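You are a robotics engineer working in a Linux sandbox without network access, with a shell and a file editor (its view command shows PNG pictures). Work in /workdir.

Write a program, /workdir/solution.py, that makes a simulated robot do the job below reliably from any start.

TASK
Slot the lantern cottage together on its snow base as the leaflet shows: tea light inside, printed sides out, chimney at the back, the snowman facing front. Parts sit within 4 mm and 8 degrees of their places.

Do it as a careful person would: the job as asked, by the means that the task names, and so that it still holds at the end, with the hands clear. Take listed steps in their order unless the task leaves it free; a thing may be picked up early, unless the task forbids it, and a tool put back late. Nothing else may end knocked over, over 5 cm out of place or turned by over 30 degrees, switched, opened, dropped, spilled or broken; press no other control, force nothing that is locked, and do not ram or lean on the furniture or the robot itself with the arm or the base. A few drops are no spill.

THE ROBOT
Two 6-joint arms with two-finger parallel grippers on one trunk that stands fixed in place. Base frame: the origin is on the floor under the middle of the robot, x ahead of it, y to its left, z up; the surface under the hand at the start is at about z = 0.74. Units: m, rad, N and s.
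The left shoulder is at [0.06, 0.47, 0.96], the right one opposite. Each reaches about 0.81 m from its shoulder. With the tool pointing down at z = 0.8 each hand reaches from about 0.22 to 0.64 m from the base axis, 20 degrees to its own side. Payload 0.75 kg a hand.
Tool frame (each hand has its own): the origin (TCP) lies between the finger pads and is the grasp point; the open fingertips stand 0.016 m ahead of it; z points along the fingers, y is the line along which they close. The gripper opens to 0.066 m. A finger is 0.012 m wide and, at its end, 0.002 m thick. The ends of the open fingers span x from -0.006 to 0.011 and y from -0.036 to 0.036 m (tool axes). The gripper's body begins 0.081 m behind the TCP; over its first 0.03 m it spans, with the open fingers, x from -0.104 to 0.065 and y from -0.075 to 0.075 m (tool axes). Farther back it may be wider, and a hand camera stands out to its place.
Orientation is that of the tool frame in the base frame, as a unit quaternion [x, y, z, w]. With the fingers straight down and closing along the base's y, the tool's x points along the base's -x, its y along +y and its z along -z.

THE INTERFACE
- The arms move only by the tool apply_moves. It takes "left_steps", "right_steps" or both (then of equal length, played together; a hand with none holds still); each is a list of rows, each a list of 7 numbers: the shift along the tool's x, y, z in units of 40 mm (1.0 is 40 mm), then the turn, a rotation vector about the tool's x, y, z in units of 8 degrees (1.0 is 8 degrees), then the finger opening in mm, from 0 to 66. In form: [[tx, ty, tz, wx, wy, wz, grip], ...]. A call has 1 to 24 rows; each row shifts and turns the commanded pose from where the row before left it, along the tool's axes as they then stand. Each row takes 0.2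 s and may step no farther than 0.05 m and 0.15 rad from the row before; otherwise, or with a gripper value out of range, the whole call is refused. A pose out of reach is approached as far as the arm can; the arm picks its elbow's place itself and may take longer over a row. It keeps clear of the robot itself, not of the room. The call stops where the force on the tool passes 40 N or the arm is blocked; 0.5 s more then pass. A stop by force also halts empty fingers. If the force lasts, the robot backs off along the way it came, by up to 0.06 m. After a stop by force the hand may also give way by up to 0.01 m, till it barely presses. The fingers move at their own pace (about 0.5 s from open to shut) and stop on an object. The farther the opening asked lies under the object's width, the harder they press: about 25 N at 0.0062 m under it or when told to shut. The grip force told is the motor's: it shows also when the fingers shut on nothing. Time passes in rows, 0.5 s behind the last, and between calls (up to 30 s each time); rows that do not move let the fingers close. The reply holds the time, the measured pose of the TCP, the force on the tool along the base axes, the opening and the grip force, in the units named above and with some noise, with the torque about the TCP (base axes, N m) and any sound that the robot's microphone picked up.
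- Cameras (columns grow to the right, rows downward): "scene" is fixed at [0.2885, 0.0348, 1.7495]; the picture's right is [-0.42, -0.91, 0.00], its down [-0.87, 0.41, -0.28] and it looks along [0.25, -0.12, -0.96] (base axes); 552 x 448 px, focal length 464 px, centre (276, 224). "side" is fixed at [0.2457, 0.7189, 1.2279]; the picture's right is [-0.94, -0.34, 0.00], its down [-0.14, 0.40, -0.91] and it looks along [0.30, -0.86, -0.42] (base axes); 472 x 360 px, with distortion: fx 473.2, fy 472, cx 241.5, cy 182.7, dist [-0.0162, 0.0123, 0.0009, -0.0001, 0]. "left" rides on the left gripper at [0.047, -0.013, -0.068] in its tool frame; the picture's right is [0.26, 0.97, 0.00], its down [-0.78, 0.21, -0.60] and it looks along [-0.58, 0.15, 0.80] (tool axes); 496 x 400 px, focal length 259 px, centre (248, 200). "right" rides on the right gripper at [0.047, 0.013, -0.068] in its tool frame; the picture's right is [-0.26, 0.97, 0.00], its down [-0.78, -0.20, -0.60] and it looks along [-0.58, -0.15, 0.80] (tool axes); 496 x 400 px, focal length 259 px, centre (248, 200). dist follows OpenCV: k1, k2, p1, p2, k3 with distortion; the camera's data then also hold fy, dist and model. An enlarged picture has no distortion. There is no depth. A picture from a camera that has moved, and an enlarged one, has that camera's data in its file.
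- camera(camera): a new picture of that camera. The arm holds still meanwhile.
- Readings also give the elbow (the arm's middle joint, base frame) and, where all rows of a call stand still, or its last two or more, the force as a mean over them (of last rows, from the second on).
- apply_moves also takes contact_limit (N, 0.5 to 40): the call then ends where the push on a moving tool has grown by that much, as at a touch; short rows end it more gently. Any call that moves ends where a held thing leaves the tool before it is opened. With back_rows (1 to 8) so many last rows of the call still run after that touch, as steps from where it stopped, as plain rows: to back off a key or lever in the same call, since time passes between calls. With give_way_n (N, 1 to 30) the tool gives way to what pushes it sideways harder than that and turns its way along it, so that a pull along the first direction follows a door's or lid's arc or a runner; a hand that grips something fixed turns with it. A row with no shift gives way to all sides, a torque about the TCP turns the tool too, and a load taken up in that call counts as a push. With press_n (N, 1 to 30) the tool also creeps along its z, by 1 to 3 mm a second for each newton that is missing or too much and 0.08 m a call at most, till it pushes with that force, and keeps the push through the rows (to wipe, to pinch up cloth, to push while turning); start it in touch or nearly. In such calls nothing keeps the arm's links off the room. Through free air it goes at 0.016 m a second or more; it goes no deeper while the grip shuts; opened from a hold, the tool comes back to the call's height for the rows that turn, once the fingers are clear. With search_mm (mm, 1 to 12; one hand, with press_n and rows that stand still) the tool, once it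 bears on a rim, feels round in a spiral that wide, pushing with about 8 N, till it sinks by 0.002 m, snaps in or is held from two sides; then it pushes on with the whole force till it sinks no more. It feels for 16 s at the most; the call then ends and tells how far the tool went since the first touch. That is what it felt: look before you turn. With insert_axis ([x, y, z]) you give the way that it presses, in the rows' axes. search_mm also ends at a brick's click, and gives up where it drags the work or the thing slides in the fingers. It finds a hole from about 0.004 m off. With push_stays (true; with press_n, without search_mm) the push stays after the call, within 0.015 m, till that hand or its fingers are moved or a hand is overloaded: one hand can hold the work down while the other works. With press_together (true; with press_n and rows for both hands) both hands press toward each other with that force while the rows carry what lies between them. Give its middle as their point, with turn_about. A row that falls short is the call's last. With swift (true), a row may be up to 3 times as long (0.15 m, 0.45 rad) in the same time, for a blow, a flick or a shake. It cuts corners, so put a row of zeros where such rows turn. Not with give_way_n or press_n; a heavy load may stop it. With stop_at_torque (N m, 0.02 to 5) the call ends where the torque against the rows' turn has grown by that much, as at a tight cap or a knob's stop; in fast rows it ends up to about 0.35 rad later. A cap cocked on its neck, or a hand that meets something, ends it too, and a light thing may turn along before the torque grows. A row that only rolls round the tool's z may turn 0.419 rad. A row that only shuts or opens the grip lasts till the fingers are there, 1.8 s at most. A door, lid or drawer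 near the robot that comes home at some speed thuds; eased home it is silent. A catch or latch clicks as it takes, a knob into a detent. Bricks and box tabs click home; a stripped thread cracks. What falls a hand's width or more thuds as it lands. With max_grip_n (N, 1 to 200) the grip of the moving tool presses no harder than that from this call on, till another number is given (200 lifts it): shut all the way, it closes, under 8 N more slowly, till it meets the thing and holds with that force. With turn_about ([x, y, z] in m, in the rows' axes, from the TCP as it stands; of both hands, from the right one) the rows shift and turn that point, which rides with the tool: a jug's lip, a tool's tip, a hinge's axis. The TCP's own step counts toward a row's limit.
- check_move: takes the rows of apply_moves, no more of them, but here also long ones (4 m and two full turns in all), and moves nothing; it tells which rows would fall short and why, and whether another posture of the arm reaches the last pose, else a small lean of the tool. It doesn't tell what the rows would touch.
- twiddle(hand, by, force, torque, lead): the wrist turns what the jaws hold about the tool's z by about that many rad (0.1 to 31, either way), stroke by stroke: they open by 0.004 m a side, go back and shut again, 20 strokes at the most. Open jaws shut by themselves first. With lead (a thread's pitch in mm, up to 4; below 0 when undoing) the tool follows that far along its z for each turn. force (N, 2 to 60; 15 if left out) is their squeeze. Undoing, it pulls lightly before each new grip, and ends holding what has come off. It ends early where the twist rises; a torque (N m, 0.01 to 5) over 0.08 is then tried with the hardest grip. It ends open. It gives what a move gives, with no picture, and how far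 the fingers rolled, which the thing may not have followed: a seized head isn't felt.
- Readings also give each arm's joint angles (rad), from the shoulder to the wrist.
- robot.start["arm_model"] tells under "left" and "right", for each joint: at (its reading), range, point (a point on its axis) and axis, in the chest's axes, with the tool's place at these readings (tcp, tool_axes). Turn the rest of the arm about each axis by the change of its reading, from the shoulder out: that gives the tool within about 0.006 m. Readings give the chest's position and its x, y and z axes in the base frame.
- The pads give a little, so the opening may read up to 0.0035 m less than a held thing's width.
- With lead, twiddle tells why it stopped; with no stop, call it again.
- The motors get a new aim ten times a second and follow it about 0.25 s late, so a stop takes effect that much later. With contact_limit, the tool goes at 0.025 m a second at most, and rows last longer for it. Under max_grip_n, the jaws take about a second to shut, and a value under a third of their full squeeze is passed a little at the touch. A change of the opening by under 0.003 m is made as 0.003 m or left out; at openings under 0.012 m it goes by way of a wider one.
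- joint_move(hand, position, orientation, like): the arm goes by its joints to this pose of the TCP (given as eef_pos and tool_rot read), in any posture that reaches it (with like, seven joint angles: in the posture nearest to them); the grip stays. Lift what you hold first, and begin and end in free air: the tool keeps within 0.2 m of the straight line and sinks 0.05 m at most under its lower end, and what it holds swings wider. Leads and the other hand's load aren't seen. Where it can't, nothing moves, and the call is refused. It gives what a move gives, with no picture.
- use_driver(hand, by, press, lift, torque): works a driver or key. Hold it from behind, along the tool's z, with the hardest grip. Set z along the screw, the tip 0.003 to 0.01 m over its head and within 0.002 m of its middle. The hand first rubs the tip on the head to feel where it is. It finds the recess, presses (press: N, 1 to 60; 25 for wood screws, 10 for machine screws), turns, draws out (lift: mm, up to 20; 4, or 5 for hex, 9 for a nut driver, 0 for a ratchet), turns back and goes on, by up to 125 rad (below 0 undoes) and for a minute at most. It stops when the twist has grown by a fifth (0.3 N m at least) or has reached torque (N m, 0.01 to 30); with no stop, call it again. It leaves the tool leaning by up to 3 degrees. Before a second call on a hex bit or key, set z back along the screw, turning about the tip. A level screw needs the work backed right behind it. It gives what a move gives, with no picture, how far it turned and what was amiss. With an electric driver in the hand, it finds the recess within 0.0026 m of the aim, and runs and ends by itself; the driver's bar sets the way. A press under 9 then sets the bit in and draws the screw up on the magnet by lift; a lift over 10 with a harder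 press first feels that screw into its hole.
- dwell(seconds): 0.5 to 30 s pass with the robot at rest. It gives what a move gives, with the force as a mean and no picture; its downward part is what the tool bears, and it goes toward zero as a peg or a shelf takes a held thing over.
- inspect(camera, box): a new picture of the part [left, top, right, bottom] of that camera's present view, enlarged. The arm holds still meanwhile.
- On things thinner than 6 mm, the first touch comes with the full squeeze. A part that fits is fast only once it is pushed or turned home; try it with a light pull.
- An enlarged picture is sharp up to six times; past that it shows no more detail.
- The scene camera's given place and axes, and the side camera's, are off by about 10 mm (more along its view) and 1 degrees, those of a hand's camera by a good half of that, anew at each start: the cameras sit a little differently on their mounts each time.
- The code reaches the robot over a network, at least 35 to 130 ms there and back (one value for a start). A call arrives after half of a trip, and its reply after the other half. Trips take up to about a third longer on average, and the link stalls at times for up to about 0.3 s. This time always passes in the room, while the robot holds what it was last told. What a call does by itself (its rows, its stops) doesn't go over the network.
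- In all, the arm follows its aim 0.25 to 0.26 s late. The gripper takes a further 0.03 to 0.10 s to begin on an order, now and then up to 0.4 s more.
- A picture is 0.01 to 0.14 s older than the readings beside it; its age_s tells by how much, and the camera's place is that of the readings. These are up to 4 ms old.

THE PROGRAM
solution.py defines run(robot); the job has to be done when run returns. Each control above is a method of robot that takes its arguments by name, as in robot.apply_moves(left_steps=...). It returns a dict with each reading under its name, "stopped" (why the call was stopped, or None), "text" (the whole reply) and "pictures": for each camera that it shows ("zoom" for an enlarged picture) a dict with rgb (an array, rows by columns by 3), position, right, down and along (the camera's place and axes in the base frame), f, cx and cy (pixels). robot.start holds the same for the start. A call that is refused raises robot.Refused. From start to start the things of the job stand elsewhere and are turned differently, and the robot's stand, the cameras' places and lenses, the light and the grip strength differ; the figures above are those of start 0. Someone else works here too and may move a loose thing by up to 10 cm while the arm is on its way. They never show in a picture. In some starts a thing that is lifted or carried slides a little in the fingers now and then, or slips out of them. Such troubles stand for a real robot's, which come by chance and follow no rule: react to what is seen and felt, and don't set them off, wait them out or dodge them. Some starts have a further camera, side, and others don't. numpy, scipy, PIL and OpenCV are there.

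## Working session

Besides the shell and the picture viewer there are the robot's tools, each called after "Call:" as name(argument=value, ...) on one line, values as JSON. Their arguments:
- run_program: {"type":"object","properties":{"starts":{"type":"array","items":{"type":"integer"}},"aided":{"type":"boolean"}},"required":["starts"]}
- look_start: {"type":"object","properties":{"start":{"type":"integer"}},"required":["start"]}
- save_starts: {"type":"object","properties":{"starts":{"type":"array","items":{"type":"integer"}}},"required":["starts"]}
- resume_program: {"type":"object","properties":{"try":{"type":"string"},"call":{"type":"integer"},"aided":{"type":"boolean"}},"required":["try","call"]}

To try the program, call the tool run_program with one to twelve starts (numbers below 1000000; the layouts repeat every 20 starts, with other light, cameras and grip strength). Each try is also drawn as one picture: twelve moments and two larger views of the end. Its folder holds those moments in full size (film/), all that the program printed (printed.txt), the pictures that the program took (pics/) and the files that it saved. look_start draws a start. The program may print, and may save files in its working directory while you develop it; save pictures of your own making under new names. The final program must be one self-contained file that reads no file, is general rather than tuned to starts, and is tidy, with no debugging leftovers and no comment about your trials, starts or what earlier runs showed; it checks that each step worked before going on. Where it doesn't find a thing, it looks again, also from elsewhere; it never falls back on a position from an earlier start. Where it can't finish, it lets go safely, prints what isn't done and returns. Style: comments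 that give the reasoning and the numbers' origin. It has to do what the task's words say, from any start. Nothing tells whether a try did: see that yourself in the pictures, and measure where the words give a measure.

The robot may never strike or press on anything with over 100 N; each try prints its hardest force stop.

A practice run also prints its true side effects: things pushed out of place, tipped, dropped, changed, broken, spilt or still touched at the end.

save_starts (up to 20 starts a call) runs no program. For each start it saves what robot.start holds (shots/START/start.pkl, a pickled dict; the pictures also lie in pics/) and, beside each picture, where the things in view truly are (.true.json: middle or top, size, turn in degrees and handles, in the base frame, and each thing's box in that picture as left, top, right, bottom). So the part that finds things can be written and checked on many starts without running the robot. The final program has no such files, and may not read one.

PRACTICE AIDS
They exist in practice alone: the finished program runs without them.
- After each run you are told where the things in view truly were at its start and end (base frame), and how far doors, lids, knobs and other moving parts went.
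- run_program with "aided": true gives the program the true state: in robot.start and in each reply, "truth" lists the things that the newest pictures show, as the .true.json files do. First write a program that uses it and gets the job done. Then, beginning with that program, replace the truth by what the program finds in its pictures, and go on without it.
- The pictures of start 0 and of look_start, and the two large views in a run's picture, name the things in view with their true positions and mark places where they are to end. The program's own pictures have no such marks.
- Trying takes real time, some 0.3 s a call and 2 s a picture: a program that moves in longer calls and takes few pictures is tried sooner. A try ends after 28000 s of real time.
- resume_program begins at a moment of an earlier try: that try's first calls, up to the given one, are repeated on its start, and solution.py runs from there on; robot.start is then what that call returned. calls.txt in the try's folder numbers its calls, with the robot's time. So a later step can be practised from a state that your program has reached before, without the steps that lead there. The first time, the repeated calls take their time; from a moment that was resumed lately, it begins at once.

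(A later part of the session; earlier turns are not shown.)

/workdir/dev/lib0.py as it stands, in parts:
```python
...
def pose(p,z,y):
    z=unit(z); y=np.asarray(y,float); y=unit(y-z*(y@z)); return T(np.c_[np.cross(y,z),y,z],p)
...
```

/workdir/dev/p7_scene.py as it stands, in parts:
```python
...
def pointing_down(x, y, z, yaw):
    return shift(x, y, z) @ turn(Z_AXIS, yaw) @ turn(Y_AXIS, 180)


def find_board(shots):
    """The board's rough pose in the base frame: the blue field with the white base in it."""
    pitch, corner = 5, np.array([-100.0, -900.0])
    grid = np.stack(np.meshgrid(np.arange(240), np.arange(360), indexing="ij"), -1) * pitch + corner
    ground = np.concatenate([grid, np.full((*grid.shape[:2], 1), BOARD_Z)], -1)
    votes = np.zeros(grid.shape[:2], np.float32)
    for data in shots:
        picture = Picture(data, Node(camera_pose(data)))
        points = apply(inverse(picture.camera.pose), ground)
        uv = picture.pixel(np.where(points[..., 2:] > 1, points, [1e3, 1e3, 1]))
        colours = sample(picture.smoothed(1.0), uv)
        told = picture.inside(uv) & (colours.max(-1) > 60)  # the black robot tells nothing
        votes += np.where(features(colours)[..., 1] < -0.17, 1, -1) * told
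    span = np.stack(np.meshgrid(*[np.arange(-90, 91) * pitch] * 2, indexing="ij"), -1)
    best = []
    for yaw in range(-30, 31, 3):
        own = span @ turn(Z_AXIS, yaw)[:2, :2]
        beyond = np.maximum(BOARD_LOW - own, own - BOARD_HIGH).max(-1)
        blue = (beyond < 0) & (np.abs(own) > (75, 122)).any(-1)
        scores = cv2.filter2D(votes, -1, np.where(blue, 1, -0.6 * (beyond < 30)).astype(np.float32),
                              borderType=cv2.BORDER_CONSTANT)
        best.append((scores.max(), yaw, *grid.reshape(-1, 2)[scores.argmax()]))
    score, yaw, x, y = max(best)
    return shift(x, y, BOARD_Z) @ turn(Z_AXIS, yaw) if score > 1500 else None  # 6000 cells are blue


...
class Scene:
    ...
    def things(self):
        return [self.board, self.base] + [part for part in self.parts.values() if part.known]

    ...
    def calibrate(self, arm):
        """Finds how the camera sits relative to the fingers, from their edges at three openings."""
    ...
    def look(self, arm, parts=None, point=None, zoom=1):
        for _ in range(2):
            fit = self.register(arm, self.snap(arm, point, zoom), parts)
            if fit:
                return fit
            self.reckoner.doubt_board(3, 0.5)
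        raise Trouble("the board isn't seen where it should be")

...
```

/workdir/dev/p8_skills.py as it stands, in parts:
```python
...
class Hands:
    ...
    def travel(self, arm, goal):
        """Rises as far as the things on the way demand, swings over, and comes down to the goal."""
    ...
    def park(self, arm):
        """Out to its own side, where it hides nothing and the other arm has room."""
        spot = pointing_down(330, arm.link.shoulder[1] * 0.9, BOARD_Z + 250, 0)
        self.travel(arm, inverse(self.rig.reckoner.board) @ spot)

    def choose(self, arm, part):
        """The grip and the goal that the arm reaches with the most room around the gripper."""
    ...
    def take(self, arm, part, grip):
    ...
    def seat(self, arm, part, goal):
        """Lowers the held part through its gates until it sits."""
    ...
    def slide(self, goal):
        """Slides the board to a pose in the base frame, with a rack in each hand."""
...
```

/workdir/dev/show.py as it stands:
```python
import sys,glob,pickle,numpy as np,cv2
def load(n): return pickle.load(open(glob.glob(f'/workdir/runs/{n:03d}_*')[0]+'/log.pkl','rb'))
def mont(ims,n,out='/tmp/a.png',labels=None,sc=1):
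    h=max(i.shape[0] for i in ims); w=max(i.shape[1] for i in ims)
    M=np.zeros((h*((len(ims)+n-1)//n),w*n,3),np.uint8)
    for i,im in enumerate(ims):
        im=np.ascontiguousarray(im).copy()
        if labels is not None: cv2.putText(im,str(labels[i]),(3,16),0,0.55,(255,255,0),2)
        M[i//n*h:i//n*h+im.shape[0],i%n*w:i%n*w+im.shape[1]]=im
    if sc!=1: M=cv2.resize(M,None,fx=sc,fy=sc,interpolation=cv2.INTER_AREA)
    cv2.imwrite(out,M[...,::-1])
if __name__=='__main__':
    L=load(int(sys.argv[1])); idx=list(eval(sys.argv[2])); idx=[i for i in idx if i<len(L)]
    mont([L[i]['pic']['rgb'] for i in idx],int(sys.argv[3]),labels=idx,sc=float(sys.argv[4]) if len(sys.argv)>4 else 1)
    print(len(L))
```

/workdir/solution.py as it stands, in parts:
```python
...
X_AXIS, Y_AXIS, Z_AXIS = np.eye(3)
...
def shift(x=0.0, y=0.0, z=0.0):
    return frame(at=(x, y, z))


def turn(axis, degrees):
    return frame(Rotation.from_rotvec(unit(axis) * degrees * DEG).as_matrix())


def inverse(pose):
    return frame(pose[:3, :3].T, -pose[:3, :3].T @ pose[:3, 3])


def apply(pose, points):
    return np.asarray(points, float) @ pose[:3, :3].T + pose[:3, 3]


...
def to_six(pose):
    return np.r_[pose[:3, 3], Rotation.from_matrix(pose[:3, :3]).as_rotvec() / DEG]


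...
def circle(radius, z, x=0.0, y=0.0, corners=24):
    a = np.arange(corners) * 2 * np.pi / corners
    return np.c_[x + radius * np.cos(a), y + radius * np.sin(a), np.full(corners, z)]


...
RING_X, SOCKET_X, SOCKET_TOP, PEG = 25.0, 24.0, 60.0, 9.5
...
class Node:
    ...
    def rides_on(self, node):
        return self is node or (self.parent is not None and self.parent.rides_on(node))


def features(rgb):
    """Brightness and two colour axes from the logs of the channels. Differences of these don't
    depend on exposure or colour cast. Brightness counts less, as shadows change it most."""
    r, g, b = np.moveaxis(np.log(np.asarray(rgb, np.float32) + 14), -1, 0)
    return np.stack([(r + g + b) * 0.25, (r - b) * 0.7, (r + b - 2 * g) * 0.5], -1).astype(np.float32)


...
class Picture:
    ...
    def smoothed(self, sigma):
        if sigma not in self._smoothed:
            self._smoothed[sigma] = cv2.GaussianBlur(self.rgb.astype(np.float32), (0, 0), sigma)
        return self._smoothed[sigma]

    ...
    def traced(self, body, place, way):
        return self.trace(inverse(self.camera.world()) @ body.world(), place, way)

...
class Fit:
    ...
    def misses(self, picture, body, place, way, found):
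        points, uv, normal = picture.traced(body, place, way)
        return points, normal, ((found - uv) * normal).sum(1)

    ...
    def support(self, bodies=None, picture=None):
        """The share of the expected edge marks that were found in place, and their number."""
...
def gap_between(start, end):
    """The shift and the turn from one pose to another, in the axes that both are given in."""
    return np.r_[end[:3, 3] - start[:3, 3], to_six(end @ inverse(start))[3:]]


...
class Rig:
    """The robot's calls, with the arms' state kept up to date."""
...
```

View /tmp/a.png

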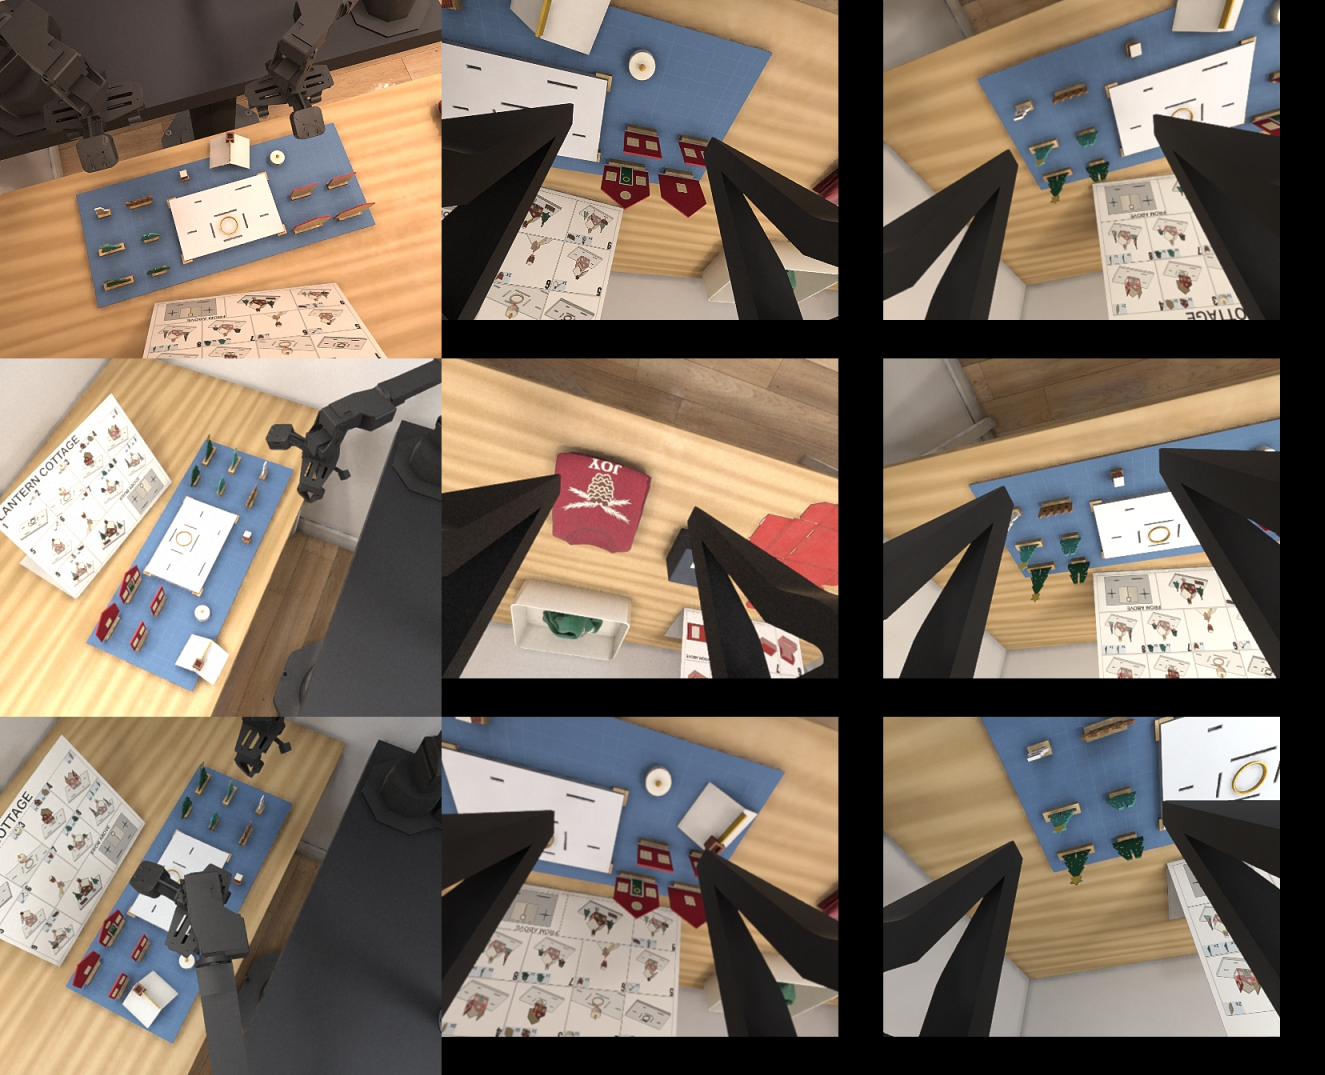

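```bash
cd /workdir; python3 - <<'EOF'
s=open('dev/p7_scene.py').read()
s=s.replace("""        votes += np.where(features(colours)[..., 1] < -0.17, 1, -1) * told
""","""        wood = np.percentile(features(picture.smoothed(1.0))[..., 1], 90)  # the blue lies 0.65 under it
        votes += np.where(features(colours)[..., 1] < wood - 0.5, 1, -1) * told
""")
open('dev/p7_scene.py','w').write(s)
EOF
cat > dev/hooks.py <<'EOF'

# ===== development hooks =====
import pickle, copy, traceback, time, os
np.set_printoptions(precision=1,suppress=True,linewidth=200)
LOG=[]; CALLS=[0]; NOW=[0]
def _overlay(pic,fit):
    im=np.ascontiguousarray(pic.rgb).copy()
    for m in fit.matches:
        if m[0] is pic:
            uv=pic.traced(*m[1:4])[1]; miss=fit.misses(*m[:5])[2]
            for u,e,s in zip(uv,miss,m[5]):
                cv2.circle(im,tuple(np.rint(u).astype(int)),1,(0,255,0) if abs(e)<1.5 and s>.25 else (255,0,255),-1)
    return im
def _state(scene):
    return dict(reck=copy.deepcopy(scene.reckoner),base=scene.base.pose.copy(),
      parts={n:(p.pose.copy(),p.parent.name if p.parent else None,p.known,p.placed) for n,p in scene.parts.items()},
      arms={a.side:dict(joints=a.joints.copy(),hand=a.hand.pose.copy(),mount=a.camera.pose.copy(),opening=a.opening,aim=a.aim.copy(),sag=a.sag.copy(),grip=a.grip,reading=a.reading.copy()) for a in scene.rig.arms})
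_Fit=Fit; LAST=[None]
class Fit(_Fit):
    def __init__(s,*a,**k): _Fit.__init__(s,*a,**k); LAST[0]=s
_reg=Scene.register
def _register(self,arm,picture,parts=None,*a,**k):
    st=_state(self); before={p:p.pose.copy() for p in [arm.hand,self.base,*(parts or {})]}
    fit=_reg(self,arm,picture,parts,*a,**k); f=LAST[0]
    i=len(LOG); im=_overlay(picture,f)
    LOG.append(dict(side=arm.side,pic=dict(rgb=picture.rgb,f=picture.f,cx=picture.centre[0]+.5,cy=picture.centre[1]+.5),state=st,after=_state(self),parts={p.name:s for p,s in (parts or {}).items()},overlay=im,call=CALLS[0],ok=bool(fit)))
    fx=[b for b in self.things() if b not in (parts or {}) and not b.rides_on(arm.hand)]
    print(f'  #{i} c{CALLS[0]} {arm.side[0]} z{picture.f/259.2:.1f}','ok' if fit else 'FAIL','%.2f/%d'%f.support(fx),'dh',to_six(inverse(before[arm.hand])@arm.hand.pose),*[x for p in (parts or {}) for x in(p.name,'%.2f/%d'%f.support([p]),to_six(inverse(before[p])@p.pose))])
    return fit
Scene.register=_register
def _trace(cls,name,show=lambda s,a,r:''):
    old=getattr(cls,name)
    def new(self,*a,**k):
        try: r=old(self,*a,**k)
        except Trouble as e: print(f'  {name} c{CALLS[0]} TROUBLE',e); raise
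        print(f'  {name} c{CALLS[0]}',show(self,a,r)); return r
    setattr(cls,name,new)
_trace(Arm,'settle',lambda s,a,r:f'{r} miss {a[1]-apply(s.hand.pose,a[0])}')
_trace(Arm,'sink',lambda s,a,r:f'{a[1]:.1f} -> {apply(s.hand.pose,a[0])} F {s.force}')
_trace(Arm,'set_grip',lambda s,a,r:f'{s.side[0]} {a[0]} -> {s.opening:.1f}')
_trace(Hands,'travel',lambda s,a,r:f'{a[0].side[0]} to {a[1][:3,3]} err {gap_between(a[1],a[0].hand.pose)}')
_trace(Scene,'calibrate',lambda s,a,r:f'{r} {LAST[0].support()} {to_six(a[0].camera.pose)}')
class Counted:
    def __init__(s,robot): s._r=robot; s.start=robot.start; s.Refused=robot.Refused
    def __getattr__(s,n):
        f=getattr(s._r,n)
        def g(**k):
            CALLS[0]+=1; r=f(**k)
            if r.get('stopped'): print('  STOPPED',r['stopped'])
            snd=[l for l in r['text'].split('\n') if 'sound' in l.lower() or 'heard' in l.lower()]
            if snd: print('  SOUND',CALLS[0],snd)
            return r
        return g
_run=run
def run(robot):
    t=time.time(); t0=time.process_time()
    try: _run(Counted(robot))
    except Exception: traceback.print_exc(); print(traceback.format_exc()[-1200:])
    pickle.dump(LOG,open('log.pkl','wb')) if not LOG else pickle.dump([{**e,'state':_plain(e['state']),'after':_plain(e['after'])} for e in LOG],open('log.pkl','wb'))
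    print('real',int(time.time()-t),'cpu',int(time.process_time()-t0),'calls',CALLS[0],'pics',len(LOG)); print('.\n'*25)
def _plain(st): return {**st,'reck':dict(st['reck'].__dict__)}
EOF
cat > dev/e4.py <<'EOF'
def run(robot):
    board=find_board(robot.start['pictures'].values()); print(to_six(board))
    rig=Rig(robot,board); scene=Scene(rig); hands=Hands(scene); P=scene.parts
    for arm,s in((rig.left,1),(rig.right,-1)):
        hands.travel(arm,pointing_down(-150,s*170,240,0))
    for n,p in(('tea light',shift(-118,177,0)),('roof',shift(-100,270,0)),('chimney',shift(-103,-86,PEG)@turn(Z_AXIS,28))):
        P[n].pose=p; P[n].known=True
    for arm in rig.arms:
        scene.calibrate(arm); scene.look(arm); print('board',to_six(rig.reckoner.board))
    hands.park(rig.left)
    for n in('short fir foot','snowman'):
        arm=rig.right; part=P[n]; grip,goal=hands.choose(arm,part); print(n)
        hands.take(arm,part,grip); print('MISS',hands.seat(arm,part,goal))
    hands.slide(shift(420,90,750)); print('board',to_six(rig.reckoner.board))
    hands.park(rig.right)
    for n in('door gable',):
        arm=rig.left; part=P[n]; grip,goal=hands.choose(arm,part); print(n)
        hands.take(arm,part,grip); print('MISS',hands.seat(arm,part,goal))
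EOF
cat > dev/mk.sh <<'EOF'
#!/bin/bash
cd /workdir; cat dev/p[1-8]_*.py ${1:-dev/p9_job.py} dev/hooks.py > solution.py; python3 -c "import solution"
EOF
chmod +x dev/mk.sh; dev/mk.sh dev/e4.py
cat > dev/ov.py <<'EOF'
import sys,glob,pickle; sys.path.insert(0,'/workdir/dev')
from show import mont
d=sorted(glob.glob('/workdir/runs/'+sys.argv[1]+'*'))[0]; L=pickle.load(open(d+'/log.pkl','rb')); idx=[i for i in eval(sys.argv[2]) if i<len(L)]
raw=len(sys.argv)>5
mont([L[i]['pic']['rgb'] if raw else L[i]['overlay'] for i in idx],int(sys.argv[3]),labels=idx,sc=float(sys.argv[4]) if len(sys.argv)>4 else 1)
EOF
```

```text
(no output)
```

Call:
run_program(starts=[1])

```text
start 1: the program ran to its end; ended at 7 s after 4 calls; force stops 0; side effects: none; picture: runs/019_start1/film.png
truly, at the start (base frame, m): back gable middle [0.5, 0.245, 0.807], turned -90.0 degrees; door gable middle [0.5, 0.14, 0.807], turned -90.0 degrees; side wall middle [0.42, 0.245, 0.788], turned -90.0 degrees; side wall middle [0.42, 0.15, 0.788], turned -90.0 degrees; tall fir foot middle [0.5, -0.225, 0.786], turned -90.0 degrees; tall fir top middle [0.5, -0.32, 0.801], turned -90.0 degrees; short fir foot middle [0.42, -0.225, 0.78], turned -90.0 degrees; short fir top middle [0.42, -0.32, 0.791], turned -90.0 degrees; picket fence middle [0.33, -0.23, 0.774], turned -90.0 degrees; snowman middle [0.33, -0.32, 0.783], turned -90.0 degrees; battery tea light middle [0.302, 0.137, 0.767], turned -130.0 degrees; snowy roof middle [0.32, 0.23, 0.78], turned -90.0 degrees; chimney middle [0.317, -0.126, 0.764], turned 28.0 degrees; snow base middle [0.42, -0.04, 0.759], turned -90.0 degrees; blue project board middle [0.4, -0.04, 0.751], turned -90.0 degrees; leaflet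 middle [0.697, -0.025, 0.873], turned -84.0 degrees
truly, at the end (base frame, m): back gable middle [0.5, 0.245, 0.807], turned -90.0 degrees; door gable middle [0.5, 0.14, 0.807], turned -90.0 degrees; side wall middle [0.42, 0.245, 0.788], turned -90.0 degrees; side wall middle [0.42, 0.15, 0.788], turned -90.0 degrees; tall fir foot middle [0.5, -0.225, 0.786], turned -90.0 degrees; tall fir top middle [0.5, -0.32, 0.801], turned -90.0 degrees; short fir foot middle [0.42, -0.225, 0.78], turned -90.0 degrees; short fir top middle [0.42, -0.32, 0.791], turned -90.0 degrees; picket fence middle [0.33, -0.23, 0.774], turned -90.0 degrees; snowman middle [0.33, -0.32, 0.783], turned -90.0 degrees; battery tea light middle [0.302, 0.137, 0.767], turned -130.0 degrees; snowy roof middle [0.32, 0.23, 0.78], turned -90.0 degrees; chimney middle [0.317, -0.126, 0.764], turned 28.0 degrees; snow base middle [0.42, -0.04, 0.759], turned -90.0 degrees; blue project board middle [0.4, -0.04, 0.751], turned -90.0 degrees
[450. -30. 750.   0.   0.   0.]
  travel c1 l to [-150.  170.  240.] err [ 0.7 -0.8  4.5 -0.3 -0.4  0.1]
  travel c2 r to [-150. -170.  240.] err [ 0.6 -0.9  3.6  0.2 -0.5 -0. ]
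  set_grip c3 l 66 -> 66.0
Traceback (most recent call last):
  File "solution.py", line 1356, in run
    try: _run(Counted(robot))
         ~~~~^^^^^^^^^^^^^^^^
  File "solution.py", line 1290, in run
    scene.calibrate(arm); scene.look(arm); print('board',to_six(rig.reckoner.board))
    ~~~~~~~~~~~~~~~^^^^^
  File "solution.py", line 1333, in new
    try: r=old(self,*a,**k)
           ~~~^^^^^^^^^^^^^
  File "solution.py", line 1011, in calibrate
    picture = self.snap(arm, None if zoom == 1 else arm.hand.pose[:3, 3], zoom)
  File "solution.py", line 996, in snap
    reply = self.rig.note(self.robot.camera(camera=arm.side))
  File "solution.py", line 876, in note
    arm.update(reply)
    ~~~~~~~~~~^^^^^^^
  File "solution.py", line 739, in update
    self.reading = read_pose(readings, self.side)
                   ~~~~~~~~~^^^^^^^^^^^^^^^^^^^^^
  File "solution.py", line 702, in read_pose
    rot = Rotation.from_quat(readings[side + "_tool_rot"]).as_matrix()
                             ~~~~~~~~^^^^^^^^^^^^^^^^^^^^
KeyError: 'left_tool_rot'
Traceback (most recent call last):
  File "solution.py", line 1356, in run
    try: _run(Counted(robot))
         ~~~~^^^^^^^^^^^^^^^^
  File "solution.py", line 1290, in run
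    scene.calibrate(arm); scene.look(arm); print('board',to_six(rig.reckoner.board))
    ~~~~~~~~~~~~~~~^^^^^
  File "solution.py", line 1333, in new
    try: r=old(self,*a,**k)
           ~~~^^^^^^^^^^^^^
  File "solution.py", line 1011, in calibrate
    picture = self.snap(arm, None if zoom == 1 else arm.hand.pose[:3, 3], zoom)
  File "solution.py", line 996, in snap
    reply = self.rig.note(self.robot.camera(camera=arm.side))
  File "solution.py", line 876, in note
    arm.update(reply)
    ~~~~~~~~~~^^^^^^^
  File "solution.py", line 739, in update
    self.reading = read_pose(readings, self.side)
                   ~~~~~~~~~^^^^^^^^^^^^^^^^^^^^^
  File "solution.py", line 702, in read_pose
    rot = Rotation.from_quat(readings[side + "_tool_rot"]).as_matrix()
                             ~~~~~~~~^^^^^^^^^^^^^^^^^^^^
KeyError: 'left_tool_rot'

real 12 cpu 1 calls 4 pics 0
.
.
.
.
.
.
.
.
.
.
.
.
.
.
.
.
.
.
.
.
.
.
.
.
.
```

```bash
cd /workdir; grep -v '^\.$' runs/019_start1/printed.txt | cut -c1-220
```

```text
[450. -30. 750.   0.   0.   0.]
  travel c1 l to [-150.  170.  240.] err [ 0.7 -0.8  4.5 -0.3 -0.4  0.1]
  travel c2 r to [-150. -170.  240.] err [ 0.6 -0.9  3.6  0.2 -0.5 -0. ]
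  set_grip c3 l 66 -> 66.0
Traceback (most recent call last):
  File "solution.py", line 1356, in run
    try: _run(Counted(robot))
         ~~~~^^^^^^^^^^^^^^^^
  File "solution.py", line 1290, in run
    scene.calibrate(arm); scene.look(arm); print('board',to_six(rig.reckoner.board))
    ~~~~~~~~~~~~~~~^^^^^
  File "solution.py", line 1333, in new
    try: r=old(self,*a,**k)
           ~~~^^^^^^^^^^^^^
  File "solution.py", line 1011, in calibrate
    picture = self.snap(arm, None if zoom == 1 else arm.hand.pose[:3, 3], zoom)
  File "solution.py", line 996, in snap
    reply = self.rig.note(self.robot.camera(camera=arm.side))
  File "solution.py", line 876, in note
    arm.update(reply)
    ~~~~~~~~~~^^^^^^^
  File "solution.py", line 739, in update
    self.reading = read_pose(readings, self.side)
                   ~~~~~~~~~^^^^^^^^^^^^^^^^^^^^^
  File "solution.py", line 702, in read_pose
    rot = Rotation.from_quat(readings[side + "_tool_rot"]).as_matrix()
                             ~~~~~~~~^^^^^^^^^^^^^^^^^^^^
KeyError: 'left_tool_rot'
Traceback (most recent call last):
  File "solution.py", line 1356, in run
    try: _run(Counted(robot))
         ~~~~^^^^^^^^^^^^^^^^
  File "solution.py", line 1290, in run
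    scene.calibrate(arm); scene.look(arm); print('board',to_six(rig.reckoner.board))
    ~~~~~~~~~~~~~~~^^^^^
  File "solution.py", line 1333, in new
    try: r=old(self,*a,**k)
           ~~~^^^^^^^^^^^^^
  File "solution.py", line 1011, in calibrate
    picture = self.snap(arm, None if zoom == 1 else arm.hand.pose[:3, 3], zoom)
  File "solution.py", line 996, in snap
    reply = self.rig.note(self.robot.camera(camera=arm.side))
  File "solution.py", line 876, in note
    arm.update(reply)
    ~~~~~~~~~~^^^^^^^
  File "solution.py", line 739, in update
    self.reading = read_pose(readings, self.side)
                   ~~~~~~~~~^^^^^^^^^^^^^^^^^^^^^
  File "solution.py", line 702, in read_pose
    rot = Rotation.from_quat(readings[side + "_tool_rot"]).as_matrix()
                             ~~~~~~~~^^^^^^^^^^^^^^^^^^^^
KeyError: 'left_tool_rot'

real 12 cpu 1 calls 4 pics 0
```

```bash
cd /workdir && ls dev && wc -l dev/*.py && cat dev/mk.sh dev/hooks.py dev/e4.py dev/ov.py dev/dv.py
```

```text
P.pkl
P2.pkl
P3.pkl
dv.py
e1.py
e2.py
e3.py
e4.py
hooks.py
lib0.py
mk.sh
mont.py
old_p3.py
ov.py
p1_geom.py
p2_shape.py
p3_model.py
p4_vision.py
p5_link.py
p6_arm.py
p7_scene.py
p8_skills.py
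plot.py
pm.py
show.py
   49 dev/dv.py
   20 dev/e1.py
   25 dev/e2.py
   17 dev/e3.py
   18 dev/e4.py
   61 dev/hooks.py
   58 dev/lib0.py
   14 dev/mont.py
   17 dev/old_p3.py
    5 dev/ov.py
   63 dev/p1_geom.py
   80 dev/p2_shape.py
  134 dev/p3_model.py
  304 dev/p4_vision.py
   44 dev/p5_link.py
  265 dev/p6_arm.py
  183 dev/p7_scene.py
  208 dev/p8_skills.py
   13 dev/plot.py
  113 dev/pm.py
   15 dev/show.py
 1706 total
#!/bin/bash
cd /workdir; cat dev/p[1-8]_*.py ${1:-dev/p9_job.py} dev/hooks.py > solution.py; python3 -c "import solution"

# ===== development hooks =====
import pickle, copy, traceback, time, os
np.set_printoptions(precision=1,suppress=True,linewidth=200)
LOG=[]; CALLS=[0]; NOW=[0]
def _overlay(pic,fit):
    im=np.ascontiguousarray(pic.rgb).copy()
    for m in fit.matches:
        if m[0] is pic:
            uv=pic.traced(*m[1:4])[1]; miss=fit.misses(*m[:5])[2]
            for u,e,s in zip(uv,miss,m[5]):
                cv2.circle(im,tuple(np.rint(u).astype(int)),1,(0,255,0) if abs(e)<1.5 and s>.25 else (255,0,255),-1)
    return im
def _state(scene):
    return dict(reck=copy.deepcopy(scene.reckoner),base=scene.base.pose.copy(),
      parts={n:(p.pose.copy(),p.parent.name if p.parent else None,p.known,p.placed) for n,p in scene.parts.items()},
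      arms={a.side:dict(joints=a.joints.copy(),hand=a.hand.pose.copy(),mount=a.camera.pose.copy(),opening=a.opening,aim=a.aim.copy(),sag=a.sag.copy(),grip=a.grip,reading=a.reading.copy()) for a in scene.rig.arms})
_Fit=Fit; LAST=[None]
class Fit(_Fit):
    def __init__(s,*a,**k): _Fit.__init__(s,*a,**k); LAST[0]=s
_reg=Scene.register
def _register(self,arm,picture,parts=None,*a,**k):
    st=_state(self); before={p:p.pose.copy() for p in [arm.hand,self.base,*(parts or {})]}
    fit=_reg(self,arm,picture,parts,*a,**k); f=LAST[0]
    i=len(LOG); im=_overlay(picture,f)
    LOG.append(dict(side=arm.side,pic=dict(rgb=picture.rgb,f=picture.f,cx=picture.centre[0]+.5,cy=picture.centre[1]+.5),state=st,after=_state(self),parts={p.name:s for p,s in (parts or {}).items()},overlay=im,call=CALLS[0],ok=bool(fit)))
    fx=[b for b in self.things() if b not in (parts or {}) and not b.rides_on(arm.hand)]
    print(f'  #{i} c{CALLS[0]} {arm.side[0]} z{picture.f/259.2:.1f}','ok' if fit else 'FAIL','%.2f/%d'%f.support(fx),'dh',to_six(inverse(before[arm.hand])@arm.hand.pose),*[x for p in (parts or {}) for x in(p.name,'%.2f/%d'%f.support([p]),to_six(inverse(before[p])@p.pose))])
    return fit
Scene.register=_register
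def _trace(cls,name,show=lambda s,a,r:''):
    old=getattr(cls,name)
    def new(self,*a,**k):
        try: r=old(self,*a,**k)
        except Trouble as e: print(f'  {name} c{CALLS[0]} TROUBLE',e); raise
        print(f'  {name} c{CALLS[0]}',show(self,a,r)); return r
    setattr(cls,name,new)
_trace(Arm,'settle',lambda s,a,r:f'{r} miss {a[1]-apply(s.hand.pose,a[0])}')
_trace(Arm,'sink',lambda s,a,r:f'{a[1]:.1f} -> {apply(s.hand.pose,a[0])} F {s.force}')
_trace(Arm,'set_grip',lambda s,a,r:f'{s.side[0]} {a[0]} -> {s.opening:.1f}')
_trace(Hands,'travel',lambda s,a,r:f'{a[0].side[0]} to {a[1][:3,3]} err {gap_between(a[1],a[0].hand.pose)}')
_trace(Scene,'calibrate',lambda s,a,r:f'{r} {LAST[0].support()} {to_six(a[0].camera.pose)}')
class Counted:
    def __init__(s,robot): s._r=robot; s.start=robot.start; s.Refused=robot.Refused
    def __getattr__(s,n):
        f=getattr(s._r,n)
        def g(**k):
            CALLS[0]+=1; r=f(**k)
            if r.get('stopped'): print('  STOPPED',r['stopped'])
            snd=[l for l in r['text'].split('\n') if 'sound' in l.lower() or 'heard' in l.lower()]
            if snd: print('  SOUND',CALLS[0],snd)
            return r
        return g
_run=run
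def run(robot):
    t=time.time(); t0=time.process_time()
    try: _run(Counted(robot))
    except Exception: traceback.print_exc(); print(traceback.format_exc()[-1200:])
    pickle.dump(LOG,open('log.pkl','wb')) if not LOG else pickle.dump([{**e,'state':_plain(e['state']),'after':_plain(e['after'])} for e in LOG],open('log.pkl','wb'))
    print('real',int(time.time()-t),'cpu',int(time.process_time()-t0),'calls',CALLS[0],'pics',len(LOG)); print('.\n'*25)
def _plain(st): return {**st,'reck':dict(st['reck'].__dict__)}
def run(robot):
    board=find_board(robot.start['pictures'].values()); print(to_six(board))
    rig=Rig(robot,board); scene=Scene(rig); hands=Hands(scene); P=scene.parts
    for arm,s in((rig.left,1),(rig.right,-1)):
        hands.travel(arm,pointing_down(-150,s*170,240,0))
    for n,p in(('tea light',shift(-118,177,0)),('roof',shift(-100,270,0)),('chimney',shift(-103,-86,PEG)@turn(Z_AXIS,28))):
        P[n].pose=p; P[n].known=True
    for arm in rig.arms:
        scene.calibrate(arm); scene.look(arm); print('board',to_six(rig.reckoner.board))
    hands.park(rig.left)
    for n in('short fir foot','snowman'):
        arm=rig.right; part=P[n]; grip,goal=hands.choose(arm,part); print(n)
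        hands.take(arm,part,grip); print('MISS',hands.seat(arm,part,goal))
    hands.slide(shift(420,90,750)); print('board',to_six(rig.reckoner.board))
    hands.park(rig.right)
    for n in('door gable',):
        arm=rig.left; part=P[n]; grip,goal=hands.choose(arm,part); print(n)
        hands.take(arm,part,grip); print('MISS',hands.seat(arm,part,goal))
import sys,glob,pickle; sys.path.insert(0,'/workdir/dev')
from show import mont
d=sorted(glob.glob('/workdir/runs/'+sys.argv[1]+'*'))[0]; L=pickle.load(open(d+'/log.pkl','rb')); idx=[i for i in eval(sys.argv[2]) if i<len(L)]
raw=len(sys.argv)>5
mont([L[i]['pic']['rgb'] if raw else L[i]['overlay'] for i in idx],int(sys.argv[3]),labels=idx,sc=float(sys.argv[4]) if len(sys.argv)>4 else 1)
import sys,glob,pickle,time,os
D='/workdir/dev/'; sys.path.insert(0,D)
for f in sorted(glob.glob(D+'p[1-9]_*.py')): exec(compile(open(f).read(),f,'exec'))
from show import load,mont
np.set_printoptions(precision=2,suppress=True,linewidth=170)
def campose(p):
    return squared_up(frame(np.c_[p['right'],p['down'],p['along']],np.array(p['position'])*1000))
def overlay(pic,bodies,fit=None,up=1):
    im=cv2.resize(pic.rgb,None,fx=up,fy=up,interpolation=cv2.INTER_CUBIC)
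    if fit is None:
        for b,place,way,step in pic.marks(bodies,3):
            for u in pic.traced(b,place,way)[1]:
                u=np.rint((u+.5)*up-.5).astype(int); im[u[1],u[0]]=(255,0,255) if up==1 else (255,255,0)
    else:
        for m in fit.matches:
            if m[0] is pic:
                uv=pic.traced(*m[1:4])[1]; miss=fit.misses(*m[:5])[2]
                for u,e,s in zip(uv,miss,m[5]):
                    cv2.circle(im,tuple(np.rint((u+.5)*up-.5).astype(int)),1,(0,255,0) if abs(e)<1.5 and s>.25 else (255,0,255),-1)
    return im
def synth(pic,bodies):
    ids,o,p,c=pic.draw(bodies); return c[ids].clip(0,255).astype('u1')
def rectify(pic,P,a0,a1,b0,b1,sc=6,grid=10,gain=1.0,shape=None):
    """plane: P's y (to the left) and z (up), at P's x=0"""
    a,b=np.meshgrid(np.arange(a1,a0,-1/sc),np.arange(b1,b0,-1/sc))
    uv=pic.project(apply(P,np.stack([0*a,a,b],-1))).astype('f4')
    im=cv2.remap(pic.rgb,uv,None,cv2.INTER_CUBIC)
    im=(255*(im/255.)**(1/gain)).astype('u1')
    o=im.copy()
    for k in range(int(np.ceil(a0/grid))*grid,int(a1)+1,grid):
        x=int(round((a1-k)*sc)); cv2.line(o,(x,0),(x,9999),(255,255,255)); cv2.putText(im,str(k),(x+1,im.shape[0]-3),0,.35,(255,255,0))
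    for k in range(int(np.ceil(b0/grid))*grid,int(b1)+1,grid):
        y=int(round((b1-k)*sc)); cv2.line(o,(0,y),(9999,y),(255,255,255)); cv2.putText(im,str(k),(0,y-1),0,.35,(255,255,0))
    im=cv2.addWeighted(im,.75,o,.25,0)
    if shape is not None:
        for e in shape.edges():
            if (e[:,0]<0).all(): cv2.line(im,*[tuple(np.rint(np.array([(a1-p[1])*sc,(b1-p[2])*sc])*8).astype(int)) for p in e],(255,0,255),1,cv2.LINE_AA,3)
    return im
def views(L,B):
    """group pictures by camera pose"""
    cams={}; pics=[]
    for e in L:
        p=e['pic']; key=(e['cam'],e['r']['t'] if e['cam'] in('left','right') else 0)
        if key not in cams:
            cams[key]=Node(inverse(B)@campose(p),name=e['cam']); cams[key].read=cams[key].pose.copy(); cams[key].r=e['r']; cams[key].pics=[]
        pics.append(Picture(p,cams[key])); cams[key].pics.append(pics[-1])
    return list(cams.values()),pics
BASES={0:(570,-40),1:(420,-40),2:(470,-90),3:(520,-40),7:(520,-140),10:(470,-140),13:(520,-40),18:(520,-40),14:(470,-90),16:(470,-90),15:(520,-90),17:(570,-40),19:(420,-90)}
def base_of(i): return BASES.get(i%20,(470,-40))
```

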